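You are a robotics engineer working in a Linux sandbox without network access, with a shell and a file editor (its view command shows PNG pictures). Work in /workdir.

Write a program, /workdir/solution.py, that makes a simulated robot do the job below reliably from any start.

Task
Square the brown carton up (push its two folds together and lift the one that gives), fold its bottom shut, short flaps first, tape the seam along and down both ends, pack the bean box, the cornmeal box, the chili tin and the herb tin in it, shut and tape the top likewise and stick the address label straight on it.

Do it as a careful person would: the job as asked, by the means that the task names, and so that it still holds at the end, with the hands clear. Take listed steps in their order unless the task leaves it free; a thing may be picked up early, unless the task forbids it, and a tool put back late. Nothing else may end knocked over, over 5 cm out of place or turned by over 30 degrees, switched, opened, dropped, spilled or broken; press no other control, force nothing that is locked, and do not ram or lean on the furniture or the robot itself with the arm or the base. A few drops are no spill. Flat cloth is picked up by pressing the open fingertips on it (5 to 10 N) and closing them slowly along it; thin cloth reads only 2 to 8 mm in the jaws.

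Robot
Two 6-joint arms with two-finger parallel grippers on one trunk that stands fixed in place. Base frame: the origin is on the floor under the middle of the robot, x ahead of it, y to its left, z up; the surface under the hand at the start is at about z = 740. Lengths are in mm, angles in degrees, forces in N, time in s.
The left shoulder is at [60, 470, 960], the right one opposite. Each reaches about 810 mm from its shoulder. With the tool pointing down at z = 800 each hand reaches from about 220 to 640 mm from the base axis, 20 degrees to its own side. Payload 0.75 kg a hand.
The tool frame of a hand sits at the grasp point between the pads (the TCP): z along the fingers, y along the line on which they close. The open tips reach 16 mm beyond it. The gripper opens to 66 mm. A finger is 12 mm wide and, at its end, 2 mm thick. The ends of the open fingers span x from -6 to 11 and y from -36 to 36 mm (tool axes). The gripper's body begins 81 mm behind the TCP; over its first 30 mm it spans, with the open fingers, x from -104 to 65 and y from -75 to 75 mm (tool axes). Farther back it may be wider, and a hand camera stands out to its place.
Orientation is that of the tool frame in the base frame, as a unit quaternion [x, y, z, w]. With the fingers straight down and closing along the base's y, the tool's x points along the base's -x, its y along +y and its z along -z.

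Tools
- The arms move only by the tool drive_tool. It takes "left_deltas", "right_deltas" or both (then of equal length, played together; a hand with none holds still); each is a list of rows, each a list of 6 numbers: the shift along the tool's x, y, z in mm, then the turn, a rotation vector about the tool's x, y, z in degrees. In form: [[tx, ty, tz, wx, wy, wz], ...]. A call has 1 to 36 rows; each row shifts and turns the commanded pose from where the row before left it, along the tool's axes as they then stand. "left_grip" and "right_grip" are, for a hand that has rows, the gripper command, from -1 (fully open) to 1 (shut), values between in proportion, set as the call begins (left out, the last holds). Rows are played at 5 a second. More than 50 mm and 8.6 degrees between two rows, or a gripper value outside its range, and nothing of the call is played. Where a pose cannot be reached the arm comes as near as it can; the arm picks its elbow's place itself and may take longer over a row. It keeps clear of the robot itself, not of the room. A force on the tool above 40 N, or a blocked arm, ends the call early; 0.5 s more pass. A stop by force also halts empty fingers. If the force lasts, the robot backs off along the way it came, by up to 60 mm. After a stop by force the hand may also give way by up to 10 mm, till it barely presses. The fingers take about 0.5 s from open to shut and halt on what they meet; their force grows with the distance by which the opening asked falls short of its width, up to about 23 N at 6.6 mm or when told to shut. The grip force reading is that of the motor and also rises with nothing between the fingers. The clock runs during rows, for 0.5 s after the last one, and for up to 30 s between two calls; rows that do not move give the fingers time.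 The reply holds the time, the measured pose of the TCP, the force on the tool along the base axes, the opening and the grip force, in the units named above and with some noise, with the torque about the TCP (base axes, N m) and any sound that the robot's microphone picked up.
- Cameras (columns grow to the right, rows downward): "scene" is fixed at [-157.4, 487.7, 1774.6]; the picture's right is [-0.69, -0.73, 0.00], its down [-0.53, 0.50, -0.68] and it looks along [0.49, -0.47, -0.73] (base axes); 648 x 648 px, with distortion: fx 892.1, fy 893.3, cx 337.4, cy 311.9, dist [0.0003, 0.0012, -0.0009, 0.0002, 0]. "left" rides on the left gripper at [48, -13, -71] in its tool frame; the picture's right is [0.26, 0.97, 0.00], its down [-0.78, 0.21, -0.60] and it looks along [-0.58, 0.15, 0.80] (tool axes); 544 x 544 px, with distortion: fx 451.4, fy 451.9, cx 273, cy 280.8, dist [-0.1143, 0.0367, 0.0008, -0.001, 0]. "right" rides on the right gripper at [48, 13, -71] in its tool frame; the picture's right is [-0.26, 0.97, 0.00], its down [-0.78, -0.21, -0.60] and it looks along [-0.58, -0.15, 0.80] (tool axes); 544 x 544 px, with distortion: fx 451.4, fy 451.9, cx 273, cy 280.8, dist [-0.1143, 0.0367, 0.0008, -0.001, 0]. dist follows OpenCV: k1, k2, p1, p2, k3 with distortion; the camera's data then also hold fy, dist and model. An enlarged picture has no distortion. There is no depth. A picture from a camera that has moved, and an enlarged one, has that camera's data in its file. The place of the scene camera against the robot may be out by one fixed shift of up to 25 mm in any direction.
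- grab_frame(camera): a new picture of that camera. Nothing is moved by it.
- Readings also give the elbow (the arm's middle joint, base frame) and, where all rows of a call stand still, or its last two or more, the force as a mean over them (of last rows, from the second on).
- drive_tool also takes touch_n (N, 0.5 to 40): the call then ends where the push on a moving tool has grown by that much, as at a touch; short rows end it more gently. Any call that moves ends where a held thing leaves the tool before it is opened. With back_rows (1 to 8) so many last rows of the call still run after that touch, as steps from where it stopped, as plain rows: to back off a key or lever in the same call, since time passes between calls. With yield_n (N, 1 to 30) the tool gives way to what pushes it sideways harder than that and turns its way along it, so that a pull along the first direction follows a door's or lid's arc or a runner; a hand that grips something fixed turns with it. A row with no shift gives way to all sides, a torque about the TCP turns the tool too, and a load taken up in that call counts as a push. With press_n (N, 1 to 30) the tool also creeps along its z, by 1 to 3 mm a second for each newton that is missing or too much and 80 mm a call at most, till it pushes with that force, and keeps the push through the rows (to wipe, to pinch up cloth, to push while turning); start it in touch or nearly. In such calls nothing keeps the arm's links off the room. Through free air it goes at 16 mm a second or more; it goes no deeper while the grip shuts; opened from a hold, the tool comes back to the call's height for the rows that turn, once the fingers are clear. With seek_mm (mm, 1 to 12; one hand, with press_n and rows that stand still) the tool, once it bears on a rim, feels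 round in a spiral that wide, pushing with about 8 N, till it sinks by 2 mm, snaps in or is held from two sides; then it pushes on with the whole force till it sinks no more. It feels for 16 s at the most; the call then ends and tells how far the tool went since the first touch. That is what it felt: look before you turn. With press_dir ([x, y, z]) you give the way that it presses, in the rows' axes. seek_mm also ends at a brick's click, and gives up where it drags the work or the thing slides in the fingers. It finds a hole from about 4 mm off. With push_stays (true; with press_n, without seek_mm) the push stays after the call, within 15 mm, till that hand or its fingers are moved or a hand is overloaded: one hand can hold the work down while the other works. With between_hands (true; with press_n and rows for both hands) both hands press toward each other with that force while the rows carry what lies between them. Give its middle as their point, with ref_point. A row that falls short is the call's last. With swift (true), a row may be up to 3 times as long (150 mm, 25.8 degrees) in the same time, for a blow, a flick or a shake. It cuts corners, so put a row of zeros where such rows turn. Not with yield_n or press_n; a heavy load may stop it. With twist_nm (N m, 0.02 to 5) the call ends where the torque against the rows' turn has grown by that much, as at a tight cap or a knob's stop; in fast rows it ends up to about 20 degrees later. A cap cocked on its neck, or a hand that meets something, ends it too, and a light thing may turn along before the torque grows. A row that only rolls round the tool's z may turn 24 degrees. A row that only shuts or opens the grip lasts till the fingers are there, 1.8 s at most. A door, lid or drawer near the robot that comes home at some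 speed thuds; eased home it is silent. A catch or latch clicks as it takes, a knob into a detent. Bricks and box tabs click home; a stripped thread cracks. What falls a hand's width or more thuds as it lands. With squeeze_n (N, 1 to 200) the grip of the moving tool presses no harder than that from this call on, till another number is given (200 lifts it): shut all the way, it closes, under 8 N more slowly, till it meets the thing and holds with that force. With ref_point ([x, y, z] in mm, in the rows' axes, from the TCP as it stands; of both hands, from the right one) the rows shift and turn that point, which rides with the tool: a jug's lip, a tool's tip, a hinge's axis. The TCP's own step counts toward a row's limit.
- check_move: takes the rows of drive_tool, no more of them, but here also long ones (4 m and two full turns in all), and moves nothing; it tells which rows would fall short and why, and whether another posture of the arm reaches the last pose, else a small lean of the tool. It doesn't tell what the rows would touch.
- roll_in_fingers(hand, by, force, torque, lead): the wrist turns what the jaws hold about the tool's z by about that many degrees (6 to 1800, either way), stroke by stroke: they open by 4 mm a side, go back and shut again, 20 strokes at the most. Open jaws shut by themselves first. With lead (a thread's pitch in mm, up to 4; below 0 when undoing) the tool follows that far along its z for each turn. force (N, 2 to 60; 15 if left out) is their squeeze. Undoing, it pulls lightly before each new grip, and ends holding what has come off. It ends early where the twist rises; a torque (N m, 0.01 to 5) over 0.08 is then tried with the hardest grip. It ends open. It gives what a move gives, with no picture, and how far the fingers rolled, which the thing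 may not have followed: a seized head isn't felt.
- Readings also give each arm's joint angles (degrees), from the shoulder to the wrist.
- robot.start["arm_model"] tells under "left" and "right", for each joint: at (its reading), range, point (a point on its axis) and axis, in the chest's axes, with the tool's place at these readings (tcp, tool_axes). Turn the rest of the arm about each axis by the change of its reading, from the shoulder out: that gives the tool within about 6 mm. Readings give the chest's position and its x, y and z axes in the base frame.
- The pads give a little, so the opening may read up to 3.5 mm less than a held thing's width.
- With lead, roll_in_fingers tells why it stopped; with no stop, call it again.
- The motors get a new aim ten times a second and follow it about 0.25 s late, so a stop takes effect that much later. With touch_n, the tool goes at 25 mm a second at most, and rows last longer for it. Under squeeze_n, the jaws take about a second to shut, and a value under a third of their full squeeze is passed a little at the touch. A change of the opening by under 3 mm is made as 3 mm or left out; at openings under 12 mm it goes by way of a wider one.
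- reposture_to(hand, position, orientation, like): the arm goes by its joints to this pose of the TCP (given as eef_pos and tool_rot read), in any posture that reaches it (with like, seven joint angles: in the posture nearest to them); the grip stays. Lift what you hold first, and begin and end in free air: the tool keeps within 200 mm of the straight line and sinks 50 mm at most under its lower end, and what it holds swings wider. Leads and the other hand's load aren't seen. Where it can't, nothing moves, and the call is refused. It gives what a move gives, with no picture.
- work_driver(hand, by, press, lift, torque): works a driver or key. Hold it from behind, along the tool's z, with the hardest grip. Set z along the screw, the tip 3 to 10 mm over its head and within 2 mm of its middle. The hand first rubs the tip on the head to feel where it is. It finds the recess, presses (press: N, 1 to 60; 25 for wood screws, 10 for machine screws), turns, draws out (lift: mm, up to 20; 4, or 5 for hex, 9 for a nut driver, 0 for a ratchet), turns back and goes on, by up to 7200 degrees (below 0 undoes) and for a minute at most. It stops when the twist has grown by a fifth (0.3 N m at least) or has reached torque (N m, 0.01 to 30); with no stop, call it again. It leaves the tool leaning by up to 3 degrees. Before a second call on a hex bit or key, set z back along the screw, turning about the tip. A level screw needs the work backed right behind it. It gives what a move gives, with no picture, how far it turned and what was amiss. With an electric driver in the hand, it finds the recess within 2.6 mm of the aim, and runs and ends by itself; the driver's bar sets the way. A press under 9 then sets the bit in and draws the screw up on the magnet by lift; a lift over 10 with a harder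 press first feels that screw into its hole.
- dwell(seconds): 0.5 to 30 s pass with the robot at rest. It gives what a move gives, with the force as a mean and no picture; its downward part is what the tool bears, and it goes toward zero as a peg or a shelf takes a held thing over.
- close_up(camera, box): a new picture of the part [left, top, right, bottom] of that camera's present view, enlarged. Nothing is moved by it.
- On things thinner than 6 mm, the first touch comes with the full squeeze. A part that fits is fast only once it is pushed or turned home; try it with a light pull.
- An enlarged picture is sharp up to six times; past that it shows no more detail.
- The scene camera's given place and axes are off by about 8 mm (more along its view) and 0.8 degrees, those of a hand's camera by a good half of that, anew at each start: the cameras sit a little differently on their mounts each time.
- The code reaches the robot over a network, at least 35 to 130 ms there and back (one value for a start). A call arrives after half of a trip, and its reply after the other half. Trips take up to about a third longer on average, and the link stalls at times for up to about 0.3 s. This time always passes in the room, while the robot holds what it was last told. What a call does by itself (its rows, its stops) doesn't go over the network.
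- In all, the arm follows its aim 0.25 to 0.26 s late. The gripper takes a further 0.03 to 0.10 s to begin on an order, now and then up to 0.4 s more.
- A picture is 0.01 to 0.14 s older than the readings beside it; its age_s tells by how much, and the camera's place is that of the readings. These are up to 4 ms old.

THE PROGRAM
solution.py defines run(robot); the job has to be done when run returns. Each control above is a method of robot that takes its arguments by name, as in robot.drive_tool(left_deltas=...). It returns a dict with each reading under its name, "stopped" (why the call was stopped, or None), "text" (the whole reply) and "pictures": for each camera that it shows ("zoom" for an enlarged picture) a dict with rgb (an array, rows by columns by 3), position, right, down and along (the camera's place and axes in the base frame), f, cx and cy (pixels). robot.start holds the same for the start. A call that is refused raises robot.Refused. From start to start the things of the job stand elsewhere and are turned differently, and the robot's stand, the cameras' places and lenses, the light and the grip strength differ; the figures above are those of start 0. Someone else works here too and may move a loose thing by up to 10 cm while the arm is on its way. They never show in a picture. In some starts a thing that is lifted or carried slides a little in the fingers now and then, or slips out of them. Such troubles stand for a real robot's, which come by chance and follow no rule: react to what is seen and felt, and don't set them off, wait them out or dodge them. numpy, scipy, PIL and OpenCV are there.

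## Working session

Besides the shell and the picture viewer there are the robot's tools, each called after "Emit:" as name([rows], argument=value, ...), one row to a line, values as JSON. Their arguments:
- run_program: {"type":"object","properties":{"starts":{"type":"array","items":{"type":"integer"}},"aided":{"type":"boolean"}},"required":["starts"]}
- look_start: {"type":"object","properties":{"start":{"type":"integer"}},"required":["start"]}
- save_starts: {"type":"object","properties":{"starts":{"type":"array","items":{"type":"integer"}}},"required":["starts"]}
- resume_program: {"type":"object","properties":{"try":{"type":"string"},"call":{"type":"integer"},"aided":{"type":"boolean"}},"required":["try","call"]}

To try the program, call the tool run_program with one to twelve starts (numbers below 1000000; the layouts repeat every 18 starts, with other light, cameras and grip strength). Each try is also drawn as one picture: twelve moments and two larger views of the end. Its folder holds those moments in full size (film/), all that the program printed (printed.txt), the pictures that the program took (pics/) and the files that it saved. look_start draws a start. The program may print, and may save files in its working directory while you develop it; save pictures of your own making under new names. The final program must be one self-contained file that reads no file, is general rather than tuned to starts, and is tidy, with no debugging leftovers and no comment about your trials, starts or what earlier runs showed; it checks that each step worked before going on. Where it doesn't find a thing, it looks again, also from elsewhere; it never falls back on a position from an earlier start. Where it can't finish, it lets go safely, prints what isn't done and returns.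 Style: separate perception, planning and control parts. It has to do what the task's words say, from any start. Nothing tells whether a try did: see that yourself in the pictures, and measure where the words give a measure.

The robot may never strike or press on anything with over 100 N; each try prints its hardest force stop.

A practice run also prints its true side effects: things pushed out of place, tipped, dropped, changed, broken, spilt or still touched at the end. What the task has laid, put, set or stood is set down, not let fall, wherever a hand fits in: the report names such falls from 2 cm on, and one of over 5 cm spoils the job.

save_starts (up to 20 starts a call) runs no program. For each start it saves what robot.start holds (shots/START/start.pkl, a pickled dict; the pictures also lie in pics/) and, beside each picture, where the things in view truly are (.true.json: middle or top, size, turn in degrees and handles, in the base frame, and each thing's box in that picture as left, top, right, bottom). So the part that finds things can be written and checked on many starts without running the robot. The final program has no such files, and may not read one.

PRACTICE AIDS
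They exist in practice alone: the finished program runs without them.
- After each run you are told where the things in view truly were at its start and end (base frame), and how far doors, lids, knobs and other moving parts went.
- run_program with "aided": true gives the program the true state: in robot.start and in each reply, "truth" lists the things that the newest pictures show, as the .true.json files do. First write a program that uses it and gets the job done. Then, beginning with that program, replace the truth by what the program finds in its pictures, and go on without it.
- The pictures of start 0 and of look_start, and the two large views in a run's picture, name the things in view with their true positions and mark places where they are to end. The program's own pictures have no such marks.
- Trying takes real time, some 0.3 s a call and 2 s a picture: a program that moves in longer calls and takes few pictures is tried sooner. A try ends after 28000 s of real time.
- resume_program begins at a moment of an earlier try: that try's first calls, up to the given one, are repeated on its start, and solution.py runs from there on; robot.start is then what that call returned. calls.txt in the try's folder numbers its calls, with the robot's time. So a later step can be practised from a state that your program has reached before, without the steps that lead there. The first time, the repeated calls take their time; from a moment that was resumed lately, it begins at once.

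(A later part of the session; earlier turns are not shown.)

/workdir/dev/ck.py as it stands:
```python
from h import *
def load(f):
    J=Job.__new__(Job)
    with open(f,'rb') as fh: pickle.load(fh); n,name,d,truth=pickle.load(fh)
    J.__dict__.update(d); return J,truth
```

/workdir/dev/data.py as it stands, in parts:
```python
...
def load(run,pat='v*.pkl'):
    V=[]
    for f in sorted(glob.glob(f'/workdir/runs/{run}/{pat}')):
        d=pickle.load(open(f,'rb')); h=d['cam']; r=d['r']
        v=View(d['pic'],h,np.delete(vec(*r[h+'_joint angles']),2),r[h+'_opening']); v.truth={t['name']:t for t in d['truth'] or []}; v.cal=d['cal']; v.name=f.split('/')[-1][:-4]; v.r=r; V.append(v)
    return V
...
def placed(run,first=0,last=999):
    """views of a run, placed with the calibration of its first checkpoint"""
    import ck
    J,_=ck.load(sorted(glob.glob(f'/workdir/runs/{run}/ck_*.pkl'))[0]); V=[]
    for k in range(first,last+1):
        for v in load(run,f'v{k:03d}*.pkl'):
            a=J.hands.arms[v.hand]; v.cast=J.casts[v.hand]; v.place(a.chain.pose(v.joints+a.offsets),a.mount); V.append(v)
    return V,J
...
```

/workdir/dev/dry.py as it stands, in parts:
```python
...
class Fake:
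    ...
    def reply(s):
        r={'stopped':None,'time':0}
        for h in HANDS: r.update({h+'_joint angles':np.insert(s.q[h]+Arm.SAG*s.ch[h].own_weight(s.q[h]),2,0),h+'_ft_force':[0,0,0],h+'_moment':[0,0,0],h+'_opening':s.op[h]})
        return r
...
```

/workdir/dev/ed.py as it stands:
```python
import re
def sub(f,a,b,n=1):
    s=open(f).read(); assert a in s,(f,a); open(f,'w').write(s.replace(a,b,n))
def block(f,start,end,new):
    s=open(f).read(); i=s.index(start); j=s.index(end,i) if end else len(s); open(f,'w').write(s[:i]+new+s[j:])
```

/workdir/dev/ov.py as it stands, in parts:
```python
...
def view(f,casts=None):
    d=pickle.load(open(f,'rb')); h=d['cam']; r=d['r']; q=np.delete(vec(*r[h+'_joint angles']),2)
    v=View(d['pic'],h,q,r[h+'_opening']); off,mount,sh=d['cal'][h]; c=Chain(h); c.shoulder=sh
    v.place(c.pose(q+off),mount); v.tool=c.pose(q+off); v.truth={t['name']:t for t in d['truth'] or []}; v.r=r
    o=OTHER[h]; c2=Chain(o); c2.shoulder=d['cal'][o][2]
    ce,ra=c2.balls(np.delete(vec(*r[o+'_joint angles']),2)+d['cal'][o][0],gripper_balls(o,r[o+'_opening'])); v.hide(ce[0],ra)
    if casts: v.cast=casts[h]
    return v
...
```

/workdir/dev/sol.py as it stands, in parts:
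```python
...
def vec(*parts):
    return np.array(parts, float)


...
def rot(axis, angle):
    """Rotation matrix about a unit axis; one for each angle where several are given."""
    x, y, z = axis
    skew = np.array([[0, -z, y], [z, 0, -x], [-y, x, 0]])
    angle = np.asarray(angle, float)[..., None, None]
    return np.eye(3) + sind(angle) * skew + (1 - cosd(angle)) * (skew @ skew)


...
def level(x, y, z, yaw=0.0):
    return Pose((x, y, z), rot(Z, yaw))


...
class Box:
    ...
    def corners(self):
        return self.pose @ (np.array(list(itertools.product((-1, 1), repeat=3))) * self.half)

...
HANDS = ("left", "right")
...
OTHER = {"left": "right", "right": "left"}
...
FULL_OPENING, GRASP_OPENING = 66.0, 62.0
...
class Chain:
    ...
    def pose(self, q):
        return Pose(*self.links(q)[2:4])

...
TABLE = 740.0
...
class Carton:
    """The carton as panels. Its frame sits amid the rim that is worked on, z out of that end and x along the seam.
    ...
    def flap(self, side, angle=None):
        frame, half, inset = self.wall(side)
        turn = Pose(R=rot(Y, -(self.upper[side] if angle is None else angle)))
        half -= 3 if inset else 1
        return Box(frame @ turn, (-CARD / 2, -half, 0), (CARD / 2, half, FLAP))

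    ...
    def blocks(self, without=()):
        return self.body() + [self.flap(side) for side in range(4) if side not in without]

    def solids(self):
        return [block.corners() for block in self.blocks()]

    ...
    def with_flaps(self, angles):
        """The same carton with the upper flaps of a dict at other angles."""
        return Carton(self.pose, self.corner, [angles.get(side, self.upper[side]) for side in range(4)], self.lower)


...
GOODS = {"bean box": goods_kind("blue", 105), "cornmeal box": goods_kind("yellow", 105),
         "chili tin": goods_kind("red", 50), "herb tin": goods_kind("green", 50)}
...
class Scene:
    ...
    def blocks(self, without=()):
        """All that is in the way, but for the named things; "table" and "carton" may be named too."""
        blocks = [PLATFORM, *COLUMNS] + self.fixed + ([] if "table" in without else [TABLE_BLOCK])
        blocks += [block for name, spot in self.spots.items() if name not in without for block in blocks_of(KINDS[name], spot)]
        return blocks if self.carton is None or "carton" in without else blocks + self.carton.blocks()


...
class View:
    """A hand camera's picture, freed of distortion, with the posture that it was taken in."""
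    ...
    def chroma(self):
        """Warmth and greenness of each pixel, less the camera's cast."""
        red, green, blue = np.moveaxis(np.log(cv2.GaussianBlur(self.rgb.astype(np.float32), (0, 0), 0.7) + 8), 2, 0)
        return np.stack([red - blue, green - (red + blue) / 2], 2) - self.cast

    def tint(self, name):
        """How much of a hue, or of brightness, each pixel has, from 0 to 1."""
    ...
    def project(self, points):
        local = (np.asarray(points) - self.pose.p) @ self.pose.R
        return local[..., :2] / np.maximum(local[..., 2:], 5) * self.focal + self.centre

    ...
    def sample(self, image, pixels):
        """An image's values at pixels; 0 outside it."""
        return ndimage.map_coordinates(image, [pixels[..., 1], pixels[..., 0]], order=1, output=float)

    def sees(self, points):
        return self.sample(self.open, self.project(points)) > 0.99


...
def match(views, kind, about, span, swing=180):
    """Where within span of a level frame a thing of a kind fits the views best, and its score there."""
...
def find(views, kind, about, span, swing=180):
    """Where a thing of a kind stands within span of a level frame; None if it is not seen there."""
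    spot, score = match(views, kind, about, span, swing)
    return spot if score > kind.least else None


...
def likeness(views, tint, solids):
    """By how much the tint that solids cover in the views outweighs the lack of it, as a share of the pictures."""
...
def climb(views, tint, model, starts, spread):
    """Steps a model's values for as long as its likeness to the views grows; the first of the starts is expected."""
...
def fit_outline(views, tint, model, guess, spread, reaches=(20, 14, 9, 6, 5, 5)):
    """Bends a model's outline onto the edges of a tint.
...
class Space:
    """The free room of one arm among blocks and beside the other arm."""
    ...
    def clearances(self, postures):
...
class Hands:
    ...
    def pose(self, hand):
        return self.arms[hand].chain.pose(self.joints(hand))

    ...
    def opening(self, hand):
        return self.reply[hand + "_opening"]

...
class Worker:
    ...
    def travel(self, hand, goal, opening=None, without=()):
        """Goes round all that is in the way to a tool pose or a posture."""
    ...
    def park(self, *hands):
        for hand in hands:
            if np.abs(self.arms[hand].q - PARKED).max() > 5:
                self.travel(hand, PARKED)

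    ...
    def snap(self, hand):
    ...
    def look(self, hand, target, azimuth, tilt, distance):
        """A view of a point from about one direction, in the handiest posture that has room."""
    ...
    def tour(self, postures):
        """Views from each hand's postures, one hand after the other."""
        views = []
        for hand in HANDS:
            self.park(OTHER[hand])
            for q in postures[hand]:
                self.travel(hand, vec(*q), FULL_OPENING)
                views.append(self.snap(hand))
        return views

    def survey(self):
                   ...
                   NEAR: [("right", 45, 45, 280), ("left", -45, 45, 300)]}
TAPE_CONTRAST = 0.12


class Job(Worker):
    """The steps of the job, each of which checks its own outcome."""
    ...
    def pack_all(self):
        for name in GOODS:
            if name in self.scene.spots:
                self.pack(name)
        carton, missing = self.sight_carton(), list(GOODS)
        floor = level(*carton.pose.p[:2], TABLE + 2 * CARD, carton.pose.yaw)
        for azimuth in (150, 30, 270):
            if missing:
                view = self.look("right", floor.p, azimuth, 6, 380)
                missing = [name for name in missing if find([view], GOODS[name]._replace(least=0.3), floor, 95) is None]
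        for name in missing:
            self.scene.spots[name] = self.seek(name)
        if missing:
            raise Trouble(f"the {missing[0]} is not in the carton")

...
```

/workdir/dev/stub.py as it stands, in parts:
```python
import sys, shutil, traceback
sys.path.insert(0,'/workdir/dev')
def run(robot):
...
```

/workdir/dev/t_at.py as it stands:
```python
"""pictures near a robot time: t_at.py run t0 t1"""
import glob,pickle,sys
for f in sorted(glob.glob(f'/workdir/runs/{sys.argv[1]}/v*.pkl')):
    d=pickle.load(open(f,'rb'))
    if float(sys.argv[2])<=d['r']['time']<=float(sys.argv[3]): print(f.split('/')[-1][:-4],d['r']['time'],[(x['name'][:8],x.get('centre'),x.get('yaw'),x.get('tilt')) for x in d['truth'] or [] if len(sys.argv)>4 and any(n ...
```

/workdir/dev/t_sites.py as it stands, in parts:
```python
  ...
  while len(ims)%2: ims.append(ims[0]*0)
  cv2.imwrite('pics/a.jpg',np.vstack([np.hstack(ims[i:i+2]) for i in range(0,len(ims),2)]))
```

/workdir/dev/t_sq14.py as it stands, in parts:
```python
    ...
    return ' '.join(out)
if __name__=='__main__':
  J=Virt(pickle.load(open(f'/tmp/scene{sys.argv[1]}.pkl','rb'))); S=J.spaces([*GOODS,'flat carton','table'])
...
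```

```bash
cd /workdir && ./py dev/t_at.py 108_start40 715 750 | cut -c1-40; ./py dev/t_at.py 108_start40 1100 1200 | cut -c1-40 | head -12; sed -n 1,95p parts/40_views.py
```

```text
v074_left 722.0 []
v075_right 725.8 []
v077_left 745.4 []
v078_right 748.7 []
v120_right 1101.8 []
v121_right 1106.0 []
v122_left 1116.0 []
v123_left 1119.3 []
v124_left 1123.8 []
v125_left 1127.2 []
v126_left 1136.0 []
v127_left 1140.4 []
v128_left 1142.5 []
v129_left 1145.3 []
v130_left 1150.3 []
v131_left 1157.5 []
# ======================================================================================================================
# Perception: pictures, and the calibration of arms and cameras from them
# ======================================================================================================================

class View:
    """A hand camera's picture, freed of distortion, with the posture that it was taken in."""

    HUES = {"brown": (5, 0.42, 0.8), "yellow": (17, 0.7, 4), "red": (-24, 0.55, 1.5), "blue": (183, 0.6, 1.5),
            "green": (130, 0.3, 1)}

    def __init__(self, picture, hand, joints, opening):
        self.hand, self.joints, self.opening = hand, joints, opening
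        self.focal = vec(picture["f"], picture.get("fy", picture["f"]))
        self.centre = vec(picture["cx"], picture["cy"])
        matrix = np.array([[self.focal[0], 0, self.centre[0]], [0, self.focal[1], self.centre[1]], [0, 0, 1]])
        self.rgb = cv2.undistort(np.ascontiguousarray(picture["rgb"]), matrix, vec(*picture.get("dist", [0] * 5)))
        self.size, self.cast, self.tints = len(self.rgb), np.zeros(2), {}
        camera = Pose(picture["position"], axes(picture["along"], x=picture["right"]))
        self.on_tool = Chain(hand).pose(joints).inv() @ camera
        self.place(Chain(hand).pose(joints), Pose(), 3)

    def place(self, tool, mount, margin=1):
        """Sets the camera's frame from the tool's, and marks what the fingers leave open."""
        self.pose = tool @ self.on_tool @ mount
        self.open = np.ones(self.rgb.shape[:2], np.float32)
        for side in (-1, 1):
            finger = [(x + sign * margin, side * (self.opening / 2 + y), z + margin) for xs, ys, z in
                      (((-5, 11), (-margin, 4), 17), ((-27, 27), (-margin, 23), -42), ((-20, 20), (-margin, 25), -60))
                      for x, sign in zip(xs, (-1, 1)) for y in ys]
            self.fill(self.open, tool @ finger, 0)

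    def hide(self, centres, radii):
        """Marks what balls cover as not open."""
        depths = (centres - self.pose.p) @ self.pose.z
        for pixel, depth, radius in zip(self.project(centres), depths, radii):
            if depth > radius and np.abs(pixel).max() < 3000:
                cv2.circle(self.open, pixel.astype(int).tolist(), int(1.1 * radius * self.focal[0] / depth), 0, -1)

    def camera(self, chain, offsets, mount):
        return chain.pose(self.joints + offsets) @ self.on_tool @ mount

    def chroma(self):
        """Warmth and greenness of each pixel, less the camera's cast."""
        red, green, blue = np.moveaxis(np.log(cv2.GaussianBlur(self.rgb.astype(np.float32), (0, 0), 0.7) + 8), 2, 0)
        return np.stack([red - blue, green - (red + blue) / 2], 2) - self.cast

    def tint(self, name):
        """How much of a hue, or of brightness, each pixel has, from 0 to 1."""
        if name not in self.tints:
            if name == "bright":
                strength = self.rgb.min(2) / np.percentile(self.rgb.min(2), 99)
            else:
                angle, full, purity = self.HUES[name]
                along, across = np.moveaxis(self.chroma() @ rot(Z, angle)[:2, :2], 2, 0)
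                strength = (along - purity * np.abs(across)) / full
            self.tints[name] = np.clip(strength, 0, 1).astype(np.float32)
        return self.tints[name]

    def project(self, points):
        local = (np.asarray(points) - self.pose.p) @ self.pose.R
        return local[..., :2] / np.maximum(local[..., 2:], 5) * self.focal + self.centre

    def rays(self, pixels):
        flat = (np.asarray(pixels, float) - self.centre) / self.focal
        return unit(np.concatenate([flat, np.ones_like(flat[..., :1])], -1) @ self.pose.R.T)

    def at_height(self, pixels, z):
        rays = self.rays(pixels)
        return self.pose.p + rays * (z - self.pose.p[2]) / np.minimum(rays[..., 2:], -1e-3)

    def fill(self, image, points, value=1):
        """Paints the convex hull of points into an image of any scale."""
        scale = len(image) / self.size
        pixels = np.clip((self.project(points) + 0.5) * scale - 0.5, -3000, 3000)
        cv2.fillConvexPoly(image, cv2.convexHull(np.round(pixels * 8).astype(np.int32)), value, shift=3)

    def sample(self, image, pixels):
        """An image's values at pixels; 0 outside it."""
        return ndimage.map_coordinates(image, [pixels[..., 1], pixels[..., 0]], order=1, output=float)

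    def sees(self, points):
        return self.sample(self.open, self.project(points)) > 0.99


def feature_tracks(views):
    """Marks seen in three views or more: arrays of view number, mark number and place on the unit image plane."""
    sift, places, looks = cv2.SIFT_create(1200, contrastThreshold=0.02, enable_precise_upscale=True), [], []
    for view in views:
        keys, found = sift.detectAndCompute(cv2.cvtColor(view.rgb, cv2.COLOR_RGB2GRAY), view.open.astype(np.uint8))
        found = np.ones((0, 128), np.float32) if found is None else found
        places.append((np.reshape([key.pt for key in keys], (-1, 2)) - view.centre) / view.focal)
        looks.append(np.sqrt(found / found.sum(1, keepdims=True)))
    pairs = []
    for a, b in itertools.combinations([n for n in range(len(views)) if len(places[n]) > 20], 2):
        likeness = looks[a] @ looks[b].T
```

```bash
cd /workdir && cat dev/data.py | head -50; cat > dev/t_tint.py <<'EOF'
"""t_tint.py run checkpoint-glob tint files...: pictures with their tint"""
from h import *
import ck,glob
def views_of(run,files,J=None):
    J=J or ck.load(sorted(glob.glob(f'runs/{run}/ck_*'))[0])[0]; out=[]
    for f in files:
        d=pickle.load(open(f if '/' in f else glob.glob(f'runs/{run}/{f}*.pkl')[0],'rb')); H=J.hands; H.reply=d['r']
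        class Rb:
            def grab_frame(s,camera): return {'pictures':{camera:d['pic']}}
        H.robot=Rb()
        for h,a in H.arms.items(): a.opening=H.opening(h)
        v=J.snap(d['cam']); v.truth={t['name']:t for t in d['truth'] or []}; v.time=d['r']['time']; out.append(v)
    return out
if __name__=='__main__':
    vs=views_of(sys.argv[1],sys.argv[3:]); rows=[]
    rows=[np.hstack([v.rgb[...,::-1] for v in vs]),np.hstack([np.repeat((255*v.tint(sys.argv[2])*(0.4+0.6*v.open)).astype(np.uint8)[...,None],3,2) for v in vs])]
    im=np.vstack(rows); cv2.imwrite('pics/a.jpg',cv2.resize(im,None,fx=min(1,1500/im.shape[1]),fy=min(1,1500/im.shape[1]),interpolation=cv2.INTER_AREA)); print([v.cast for v in vs])
EOF
./py dev/t_tint.py 108_start40 brown v074 v075 v077 v078
```

```text
"""load saved views of a run"""
from sol import *
import pickle,glob
np.set_printoptions(precision=2,suppress=True,linewidth=200)
def load(run,pat='v*.pkl'):
    V=[]
    for f in sorted(glob.glob(f'/workdir/runs/{run}/{pat}')):
        d=pickle.load(open(f,'rb')); h=d['cam']; r=d['r']
        v=View(d['pic'],h,np.delete(vec(*r[h+'_joint angles']),2),r[h+'_opening']); v.truth={t['name']:t for t in d['truth'] or []}; v.cal=d['cal']; v.name=f.split('/')[-1][:-4]; v.r=r; V.append(v)
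    return V
def truth(V):
    T={}
    for v in V: T.update(v.truth)
    return T
def survey(s):
    """calibrated survey views of run 072"""
    V=load(f'072_start{s}'); cal,pts,cnt=pickle.load(open(f'/tmp/cal{s}.pkl','rb'))
    dz=np.median(pts[abs(pts[:,2]-781)<9,2])-780; pts=pts-Z*dz
    for h in HANDS:
        cast=np.median([np.median(v.chroma()[v.open>0],0) for v in V if v.hand==h],0)
        for v in V:
            if v.hand==h: v.cast=cast; v.place(Chain(h).pose(v.joints+cal[h][0]).moved(-Z*dz),cal[h][1])
    return V,truth(V),pts,dz
def placed(run,first=0,last=999):
    """views of a run, placed with the calibration of its first checkpoint"""
    import ck
    J,_=ck.load(sorted(glob.glob(f'/workdir/runs/{run}/ck_*.pkl'))[0]); V=[]
    for k in range(first,last+1):
        for v in load(run,f'v{k:03d}*.pkl'):
            a=J.hands.arms[v.hand]; v.cast=J.casts[v.hand]; v.place(a.chain.pose(v.joints+a.offsets),a.mount); V.append(v)
    return V,J
def scored(V,kind,*a):
    import sol
    got=[]; _s=sol.slide
    def s(*x): o=_s(*x); got.append(o[1]); return o
    sol.slide=s
    try: S=sol.find(V,kind._replace(least=-9),*a)
    finally: sol.slide=_s
    return S,got[-1]
[array([0., 0.]), array([0.1, 0. ]), array([0., 0.]), array([0.1, 0. ])]
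```

View /workdir/pics/a.jpg

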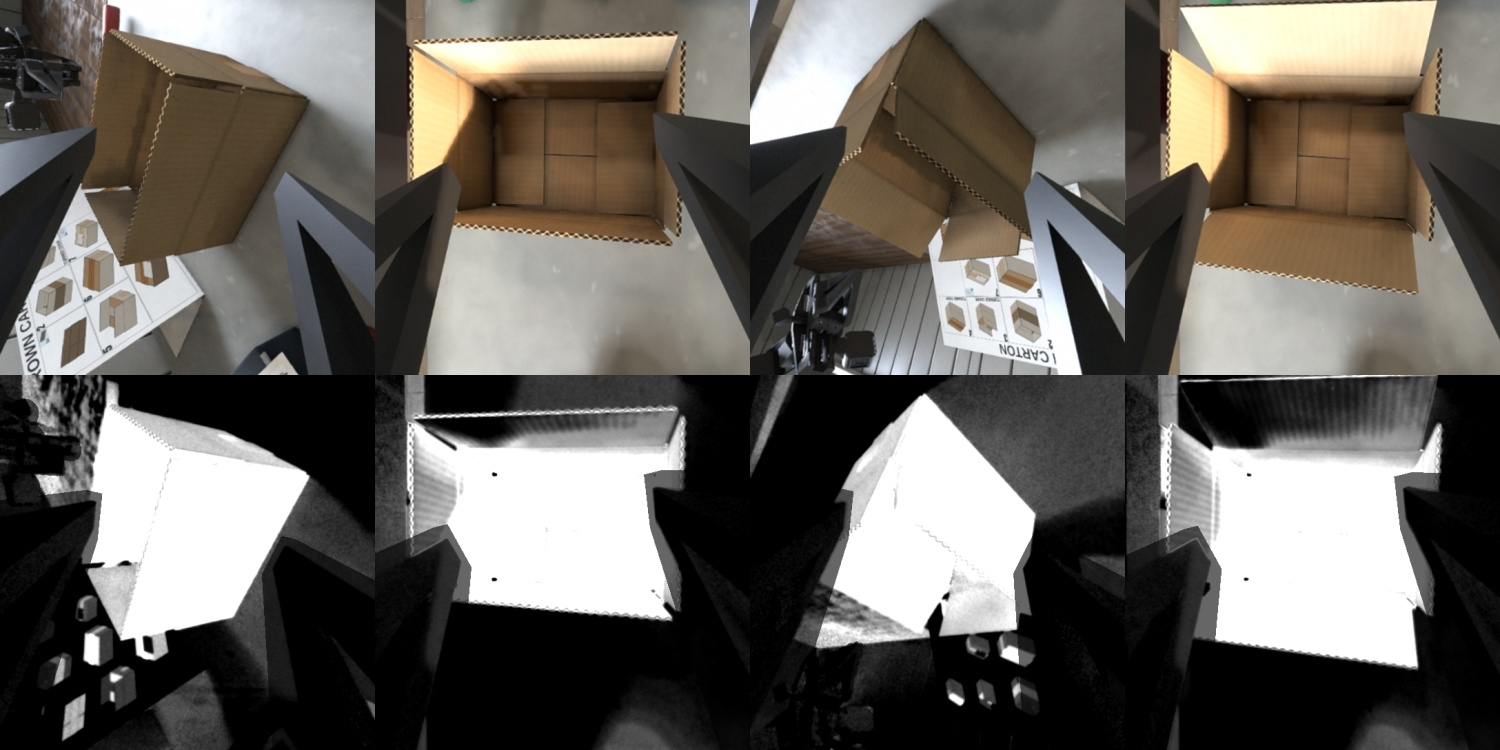

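```bash
cd /workdir && cat > /tmp/t1.py <<'EOF'
from t_tint import *
v=views_of('108_start40',['v078'])[0]
for u in [(120,30),(200,30),(300,30),(400,30),(420,60),(250,70),(250,110),(100,200),(130,200),(250,370),(250,200),(250,480),(400,500)]:
    print(u,v.rgb[u[1]-2:u[1]+3,u[0]-2:u[0]+3].mean((0,1)),(100*v.chroma()[u[1]-2:u[1]+3,u[0]-2:u[0]+3].mean((0,1))))
EOF
cp /tmp/t1.py dev/_t.py; ./py dev/_t.py; ./py dev/t_at.py 108_start40 1085 1107 | cut -c1-40; ./py dev/t_tint.py 108_start40 green v119 v120 v121
```

```text
(120, 30) [254.8 254.8 242.4] [-2.5  0.6]
(200, 30) [254.6 254.7 221.7] [6.  4.9]
(300, 30) [254.9 254.4 216.8] [8.3 5.8]
(400, 30) [254.8 236.3 195.4] [18.3  3.7]
(420, 60) [254.4 232.6 192.5] [19.6  3. ]
(250, 70) [254.6 253.9 217.4] [8.1 5.6]
(250, 110) [186.5 157.5 125.7] [30.2  0.8]
(100, 200) [254.4 236.4 167.5] [33.  11.2]
(130, 200) [254.8 227.4 158. ] [38.8 10.1]
(250, 370) [133.  102.4  68.9] [53.3  4. ]
(250, 200) [96.4 70.2 46.4] [58.2  2. ]
(250, 480) [193.5 193.6 187. ] [-4.  -0.2]
(400, 500) [122.2 115.8 104.5] [7.3 0.5]
v114_left 1085.7 []
v115_left 1088.5 []
v116_left 1090.3 []
v117_left 1092.1 []
v118_right 1098.1 []
v119_right 1099.9 []
v120_right 1101.8 []
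v121_right 1106.0 []
[array([0.1, 0. ]), array([0.1, 0. ]), array([0.1, 0. ])]
```

View /workdir/pics/a.jpg

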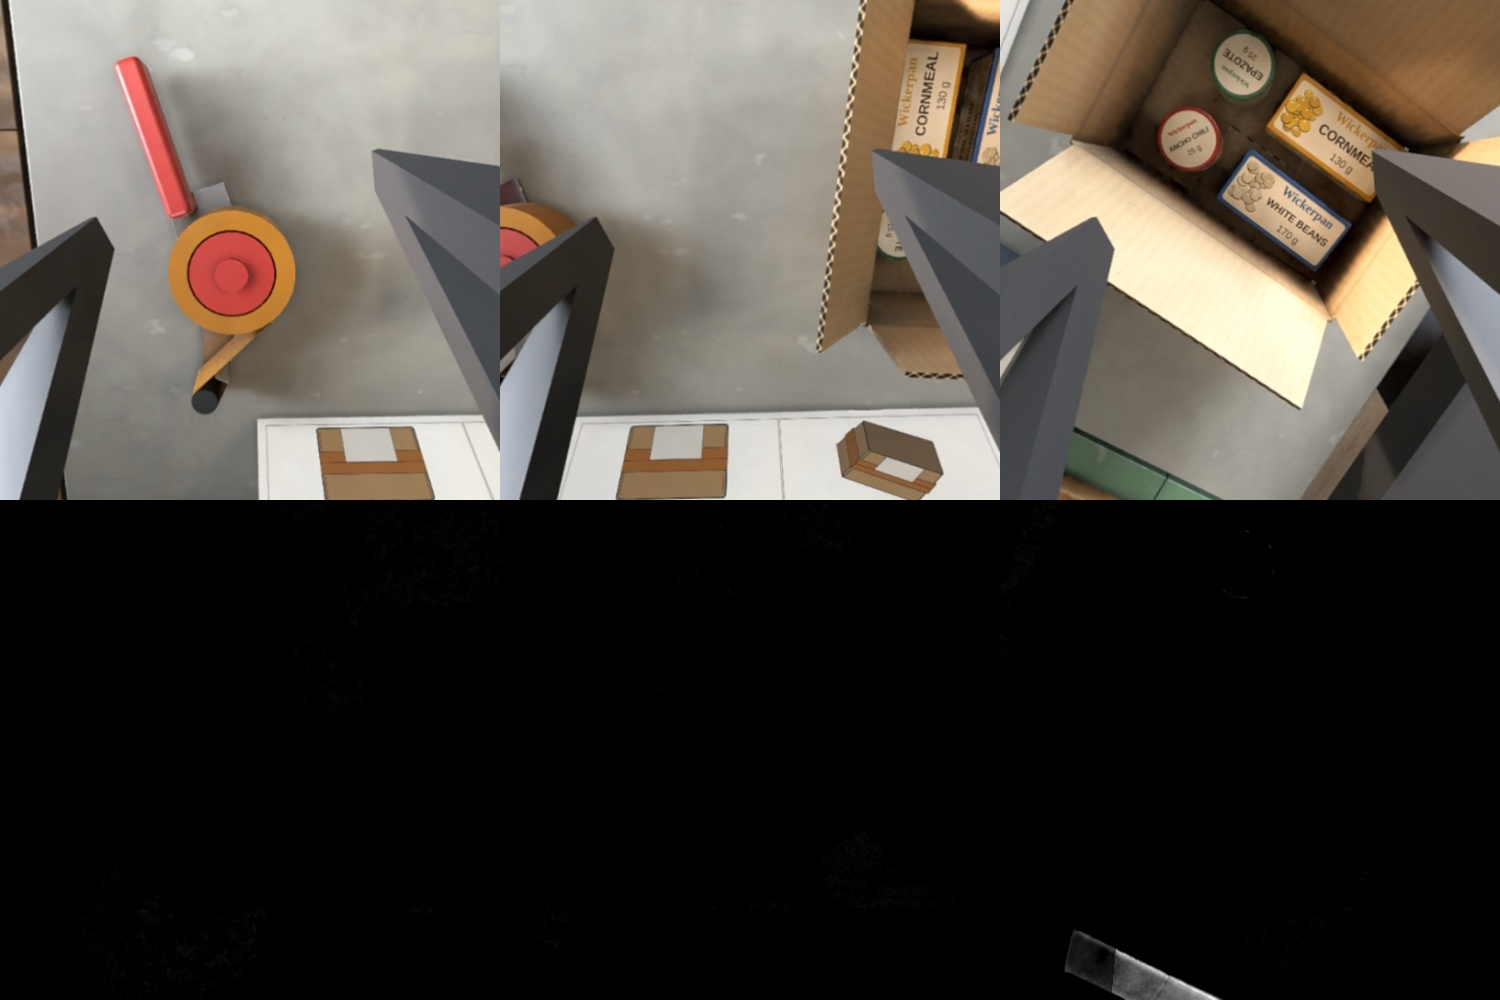

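```bash
cd /workdir && cat > dev/t_inside.py <<'EOF'
"""scores of the goods in the carton for extra casts"""
from t_tint import *
import sol,re
out=[]
for run in sorted(glob.glob('runs/10[0-9]_start*')):
    cks=glob.glob(run+'/ck_*10fold_shorts.pkl') or (glob.glob(run+'/ck_*09pack_all.pkl') if run.endswith('108_start40') else [])
    if not cks: continue
    try: J,t=ck.load(cks[0])
    except Exception as e: print(run,e); continue
    T=J.hands.reply['time']; fs=[]
    for f in sorted(glob.glob(run+'/v*_right.pkl')):
        d=pickle.load(open(f,'rb')); tm=d['r']['time']
        if (T-8<tm<=T and not run.endswith('108_start40')) or (run.endswith('108_start40') and 1060<tm<1085): fs.append(f)
    c=J.scene.carton; floor=level(*c.pose.p[:2],TABLE+7,c.pose.yaw)
    v=views_of(run[5:],fs[-1:],J)[0]; base=v.cast.copy(); row=[]
    pts=floor@np.array([(x,y,40) for x in range(-95,96,4) for y in range(-65,66,4)],float); px=v.project(pts); ok=v.sees(pts)
    br=v.sample(v.tint('bright'),px)*ok; sel=br>np.percentile(br,85); ch=v.chroma(); lid=np.array([np.median(v.sample(ch[...,k],px[sel])) for k in (0,1)])
    for extra in ((0,0),(0.2,0),lid):
        v.cast=base+extra; v.tints={}
        row.append(' '.join(f"{match([v],GOODS[n],floor,95)[1]:.2f}" for n in GOODS))
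    print(run[5:],(100*lid).round(),' | '.join(row),flush=True)
EOF
./py dev/t_inside.py
```

```text
104_start20 [8. 1.] 1.30 1.01 1.30 0.91 | 1.19 1.07 1.17 1.14 | 1.29 1.01 1.29 1.12
104_start27 [15.  1.] 1.14 0.83 1.14 0.40 | 1.14 0.85 1.10 0.95 | 1.17 0.83 1.13 0.87
104_start28 [7. 1.] 1.24 0.93 1.28 0.75 | 1.13 1.03 1.10 1.06 | 1.22 0.92 1.25 0.95
104_start32 [13.  0.] 1.23 0.82 1.27 0.61 | 1.23 0.86 1.19 1.09 | 1.28 0.83 1.27 1.03
104_start33 [6. 0.] 1.23 0.89 1.28 0.78 | 1.11 0.94 1.00 1.00 | 1.22 0.89 1.23 0.92
104_start34 [9. 1.] 1.30 0.97 1.29 0.87 | 1.19 1.04 1.20 1.13 | 1.29 0.97 1.30 1.11
108_start36 [8. 1.] 1.26 1.03 1.24 0.66 | 1.17 1.08 1.09 1.02 | 1.26 1.04 1.24 0.94
108_start37 [8. 1.] 1.34 0.98 1.31 0.80 | 1.18 1.03 1.21 1.11 | 1.30 0.98 1.30 1.05
108_start39 [7. 0.] 1.33 1.16 1.30 0.81 | 1.16 1.21 1.13 1.06 | 1.30 1.16 1.29 1.01
108_start40 [28.  1.] 0.77 1.09 1.12 0.23 | 1.04 1.07 1.18 0.68 | 1.08 1.08 1.16 0.92
108_start43 [13.  1.] 1.19 0.90 1.18 0.40 | 1.18 0.95 1.15 0.97 | 1.23 0.90 1.19 0.84
108_start45 [11.  2.] 1.05 1.16 1.31 0.60 | 0.91 1.23 1.29 1.14 | 1.00 1.19 1.32 1.02
108_start46 [7. 1.] 1.29 0.98 1.30 0.85 | 1.14 1.05 1.08 1.08 | 1.26 0.98 1.28 1.03
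108_start48 [5. 1.] 1.27 0.96 1.28 0.90 | 1.13 1.03 1.03 1.09 | 1.26 0.93 1.24 0.98
108_start50 [5. 0.] 1.25 1.11 1.19 0.60 | 1.14 1.17 1.00 0.93 | 1.25 1.11 1.18 0.75
108_start53 [11.  1.] 1.19 0.76 1.27 0.61 | 1.14 0.83 1.17 1.07 | 1.21 0.76 1.24 0.98
```

```bash
cd /workdir && cat > /tmp/e4.py <<'EOF'
import sys; sys.path.insert(0,'/workdir/dev')
from ed import *
f='parts/40_views.py'
block(f,'''                along, across = np.moveaxis(self.chroma() @''','''            self.tints[name] = np.clip''','''                chroma = self.chroma()
                along, across = np.moveaxis(chroma @ rot(Z, angle)[:2, :2], 2, 0)
                strength = (along - purity * np.abs(across)) / full
                if name == "brown":
                    strength = np.maximum(strength, self.glaring_card(chroma))
''')
sub(f,'''    def project(self, points):''','''    def glaring_card(self, chroma):
        """How much like card the overexposed pixels are: by green against blue, and undecided where green is lost too."""
        red_lost, green_lost = np.clip((np.moveaxis(self.rgb[..., :2], 2, 0) - 244.0) / 8, 0, 1)
        return np.maximum(red_lost * (chroma @ vec(0.5, 1)) / 0.18, 0.28 * green_lost)

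    def project(self, points):''')
f='parts/70_job.py'
sub(f,'''                view = self.look("right", floor.p, azimuth, 6, 380)
                missing = [name for name in missing if find([view], GOODS[name]._replace(least=0.3), floor, 95) is None]
''','''                view = self.look("right", floor.p, azimuth, 6, 380)
                view.cast = view.cast + INSIDE_CAST
                missing = [name for name in missing if match([view], GOODS[name], floor, 95)[1] < 0.42]
''')
sub(f,'''TAPE_CONTRAST = 0.12
''','''TAPE_CONTRAST = 0.12
# The walls warm the light inside the carton by about this much.
INSIDE_CAST = vec(0.22, 0)
''')
f='parts/65_skills.py'
sub(f,'''        """Views from each hand's postures, one hand after the other."""
        views = []
        for hand in HANDS:
            self.park(OTHER[hand])
            for q in postures[hand]:
                self.travel(hand, vec(*q), FULL_OPENING)
                views.append(self.snap(hand))
        return views
''','''        """Views from each hand's postures, one hand after the other; those that come too near the carton are left out."""
        views, carton = [], self.scene.carton
        for hand in HANDS:
            self.park(OTHER[hand])
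            for q in postures[hand]:
                if carton is None or Space(self.arms[hand], carton.blocks(), opening=FULL_OPENING).clearances(q)[0] > 30:
                    self.travel(hand, vec(*q), FULL_OPENING)
                    views.append(self.snap(hand))
        return views
''')
EOF
./py /tmp/e4.py && ./build && cat > dev/t_glare.py <<'EOF'
"""old against new brown tint on the sightings of the standing carton"""
from t_tint import *
import sol
new=View.glaring_card
for run in sorted(glob.glob('runs/10[48]_start*')):
  for ckf in sorted(glob.glob(run+'/ck_*')):
    if not any(k in ckf for k in ('04fold','05fold','08spread','09pack','11unspread','12fold')): continue
    J,t=ck.load(ckf); T=J.hands.reply['time']; known=J.scene.carton; fs=[]
    for f in sorted(glob.glob(run+'/v*t.pkl')):
        n=int(f.split('/v')[-1][:3])
        fs.append(f)
    if not hasattr(sol,'_tm') or sol._run!=run: sol._run=run; sol._tm={f:pickle.load(open(f,'rb'))['r']['time'] for f in fs}
    fs=[f for f in fs if T-9<sol._tm[f]<=T][-2:]
    vs=views_of(run[5:],fs,J); blown=[np.mean((v.rgb[...,0]>250)*v.open) for v in vs]
    if max(blown)<0.02: continue
    def build(values): return Carton(level(*values[:2], known.pose.p[2], values[2]), values[3], values[4:], known.lower)
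    e='top' if known.lower.any() else 'bottom'; a=lambda s:t[f'brown carton {s} {e} flap']['now']
    true=vec(a('right'),a('front'),a('left'),a('back')) if e=='top' else vec(a('left'),a('front'),a('right'),a('back'))
    st=np.r_[known.pose.p[:2],known.pose.yaw,known.corner,true]; res=[]
    for fn in (lambda s,c:0,new):
        View.glaring_card=fn
        for v in vs: v.tints={}
        model=lambda x:build(x).solids(); sp=(12, 12, 4, 3, 12, 12, 12, 12)
        val,_,ag=fit_outline(vs,'brown',model,climb(vs,'brown',model,[st+np.r_[3,-3,1,0,4,4,-4,-4]],sp),sp); res.append(f"{(val-st).round().astype(int)} {ag:.2f}")
    print(run[5:],ckf.split('_')[-1][:8],np.round(blown,2)*100,*res,flush=True)
EOF
./py dev/t_glare.py
```

```text
104_start18 longs.pk [6. 0.] [ 0  0  0  0  3 -1  2  1] 0.79 [ 0  0  0  0  2 -1  2  1] 0.81
104_start20 longs.pk [3. 0.] [ 0  0  0  0  1 -1  2  0] 0.80 [ 0  0  0  0  0 -1  2  1] 0.83
104_start20 longs.pk [4. 0.] [ 0  0  0  0  4  0 -5  1] 0.83 [ 0  0  0  0  4  0 -5  1] 0.86
104_start24 shorts.p [3. 1.] [ 0  0  0  0  2  0 -1  1] 0.88 [ 0  0  0  0  2  0 -1  1] 0.89
104_start24 longs.pk [7. 0.] [0 0 0 0 3 0 2 0] 0.76 [0 0 0 0 3 0 2 0] 0.82
104_start24 all.pkl [3. 4.] [ 0  0  0  0  1 -2 -1  0] 0.85 [ 0  0  0  0  0 -3 -1  0] 0.85
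104_start32 all.pkl [3. 0.] [-1  0  0  0  0 -3 -1  0] 0.86 [ 0  0  0  0  0 -3 -1  0] 0.82
104_start32 11unspre [2. 0.] [ 0  0  0  0  4 -1 -3  1] 0.86 [ 0  0  0  0  5 -1 -3  1] 0.86
104_start32 longs.pk [5. 0.] [ 0  0  0  0  4 -1 -4  2] 0.84 [ 0  0  0  0  4 -1 -4  2] 0.83
104_start34 shorts.p [4. 0.] [ 0  0  0  0  0 -1 -1  0] 0.81 [ 0  0  0  0  0 -1 -1  0] 0.82
104_start34 longs.pk [4. 0.] [ 0  0  0  0  3 -1  1 -1] 0.76 [ 0  0  0  0  3 -1  1 -1] 0.76
104_start34 11unspre [4. 0.] [ 0  0  0  0  3 -1 -2  2] 0.78 [ 0  0  0  0  4 -1 -2  2] 0.76
108_start36 11unspre [5. 0.] [ 0  0  0  0  4 -1 -4  0] 0.84 [ 0  0  0  0  4 -1 -4  0] 0.85
108_start40 shorts.p [9. 4.] [0 0 0 0 1 6 0 1] 0.70 [ 0  0  0  0  1 -1  0  1] 0.86
108_start40 longs.pk [6. 3.] [ 0  0  0  0  3  0 13  0] 0.69 [0 0 0 0 3 0 6 0] 0.69
108_start40 08spread [2. 6.] [ 0  0  0  0 -1 16 -1  0] 0.73 [ 0  0  0  0 -1  0 -1  0] 0.90
108_start40 all.pkl [8. 0.] [  0   0   0   0   1 -36  -6   0] 0.76 [  0   0   0   0   0 -37  -6   0] 0.75
108_start43 longs.pk [2. 0.] [ 0  0  0  0  4  1 -4 -1] 0.84 [ 0  0  0  0  4  1 -4 -1] 0.84
108_start50 shorts.p [6. 0.] [ 0  0  0  0  0 -2  0  2] 0.85 [ 0  0  0  0  0 -2  0  2] 0.85
108_start50 longs.pk [7. 0.] [ 0  0  0  0  3 -1  3  1] 0.79 [ 0  0  0  0  4 -1  4  1] 0.78
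108_start50 08spread [5. 1.] [ 0  0  0  0 -1  3  0 -3] 0.79 [ 0  0  0  0 -1  3  0 -3] 0.82
108_start50 all.pkl [7. 4.] [ 1  0  0  0  0  1 -1 -1] 0.77 [ 1  0  0 -1  1  1  1  0] 0.81
108_start50 11unspre [4. 2.] [ 0  0  0  0  4 -1 -2  2] 0.78 [ 0  0  0  0  4 -1 -2  2] 0.78
108_start50 longs.pk [3. 0.] [ 0  0  0  0  4 -1 -5  1] 0.81 [ 0  0  0  0  4 -1 -5  1] 0.81
```

```bash
cd /workdir && ./py dev/t_at.py 108_start40 838 852 | cut -c1-40; cat > dev/_t.py <<'EOF'
from t_tint import *
run='108_start40'; J,t=ck.load('runs/108_start40/ck_0435_09pack_all.pkl'); known=J.scene.carton
fs=[f for f in sorted(glob.glob(f'runs/{run}/v*t.pkl')) if 843<pickle.load(open(f,'rb'))['r']['time']<=851.5][-2:]
vs=views_of(run,fs,J); ims=[]
for v in vs:
    for base in (v.rgb[...,::-1].copy(),np.repeat((255*v.tint('brown')*(0.4+0.6*v.open)).astype(np.uint8)[...,None],3,2)):
        for ang,c in ((-35,(0,255,0)),(-70,(0,0,255))):
            cv2.polylines(base,[cv2.convexHull(v.project(known.flap(LEFT,ang).corners()).astype(np.int32))],True,c,1)
        ims.append(base)
cv2.imwrite('pics/a.jpg',cv2.resize(np.hstack(ims),None,fx=.7,fy=.7,interpolation=cv2.INTER_AREA))
EOF
./py dev/_t.py
```

```text
v098_left 846.3 []
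v099_right 849.6 []
```

View /workdir/pics/a.jpg

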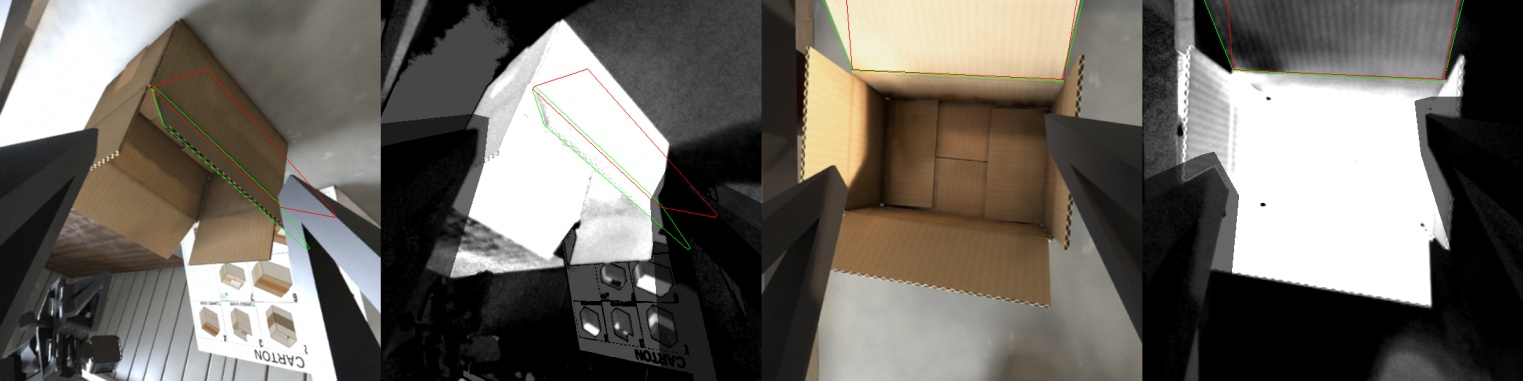

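```bash
cd /workdir && cat > /tmp/e5.py <<'EOF'
import sys; sys.path.insert(0,'/workdir/dev')
from ed import *
f='parts/40_views.py'
block(f,'''    def glaring_card''','''    def project''','''    def glaring_card(self, chroma):
        """How much like card the pixels are whose red is overexposed: undecided, or more by their green against blue."""
        return np.clip((self.rgb[..., 0] - 236.0) / 10, 0, 1) * np.maximum(chroma @ vec(0.5, 1) / 0.18, 0.29)

''')
EOF
./py /tmp/e5.py && ./build && sed -i "s/runs\/10\[48\]_start\*/runs\/108_start[45]0/" dev/t_glare.py && ./py dev/t_glare.py; cat >> dev/_t.py <<'EOF'
v=vs[1]
for u in [(150,30),(180,60),(200,30),(300,30),(400,30)]: print(u,v.rgb[u[1]-2:u[1]+3,u[0]-2:u[0]+3].mean((0,1)),v.tint('brown')[u[1],u[0]]*100)
for v in vs: print([round(1000*likeness([v],'brown',known.with_flaps({LEFT:a}).solids()),1) for a in (0,-20,-35,-50,-70)])
EOF
./py dev/_t.py
```

```text
108_start40 shorts.p [9. 4.] [0 0 0 0 1 6 0 1] 0.70 [ 0  0  0  0  1 -1  0  1] 0.87
108_start40 longs.pk [6. 3.] [ 0  0  0  0  3  0 13  0] 0.69 [0 0 0 0 3 0 6 0] 0.69
108_start40 08spread [2. 6.] [ 0  0  0  0 -1 16 -1  0] 0.73 [ 0  0  0  0 -1  0 -1  0] 0.85
108_start40 all.pkl [8. 0.] [  0   0   0   0   1 -36  -6   0] 0.76 [ 0  0  0  0  0 -6 -6  0] 0.81
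108_start50 shorts.p [6. 0.] [ 0  0  0  0  0 -2  0  2] 0.85 [ 0  0  0  0  0 -2  0  2] 0.80
108_start50 longs.pk [7. 0.] [ 0  0  0  0  3 -1  3  1] 0.79 [ 0  0  0  0  4 -1  3  1] 0.80
108_start50 08spread [5. 1.] [ 0  0  0  0 -1  3  0 -3] 0.79 [ 0  0  0  0 -2  3  0 -3] 0.82
108_start50 all.pkl [7. 4.] [ 1  0  0  0  0  1 -1 -1] 0.77 [ 1  0  0  0  0  1  0 -1] 0.77
108_start50 11unspre [4. 2.] [ 0  0  0  0  4 -1 -2  2] 0.78 [ 0  0  0  0  4 -1 -2  3] 0.78
108_start50 longs.pk [3. 0.] [ 0  0  0  0  4 -1 -5  1] 0.81 [ 0  0  0  0  4 -1 -5  1] 0.79
(150, 30) [244.  232.5 198.9] 47.18679
(180, 60) [244.1 235.8 205.3] 35.44887
(200, 30) [244.6 233.7 202. ] 37.887943
(300, 30) [246.  230.8 196.4] 55.187344
(400, 30) [238.2 216.4 179.2] 47.036915
[np.float32(226.4), np.float32(226.4), np.float32(226.4), np.float32(226.4), np.float32(226.4)]
[np.float32(347.0), np.float32(364.9), np.float32(374.1), np.float32(375.8), np.float32(375.9)]
```

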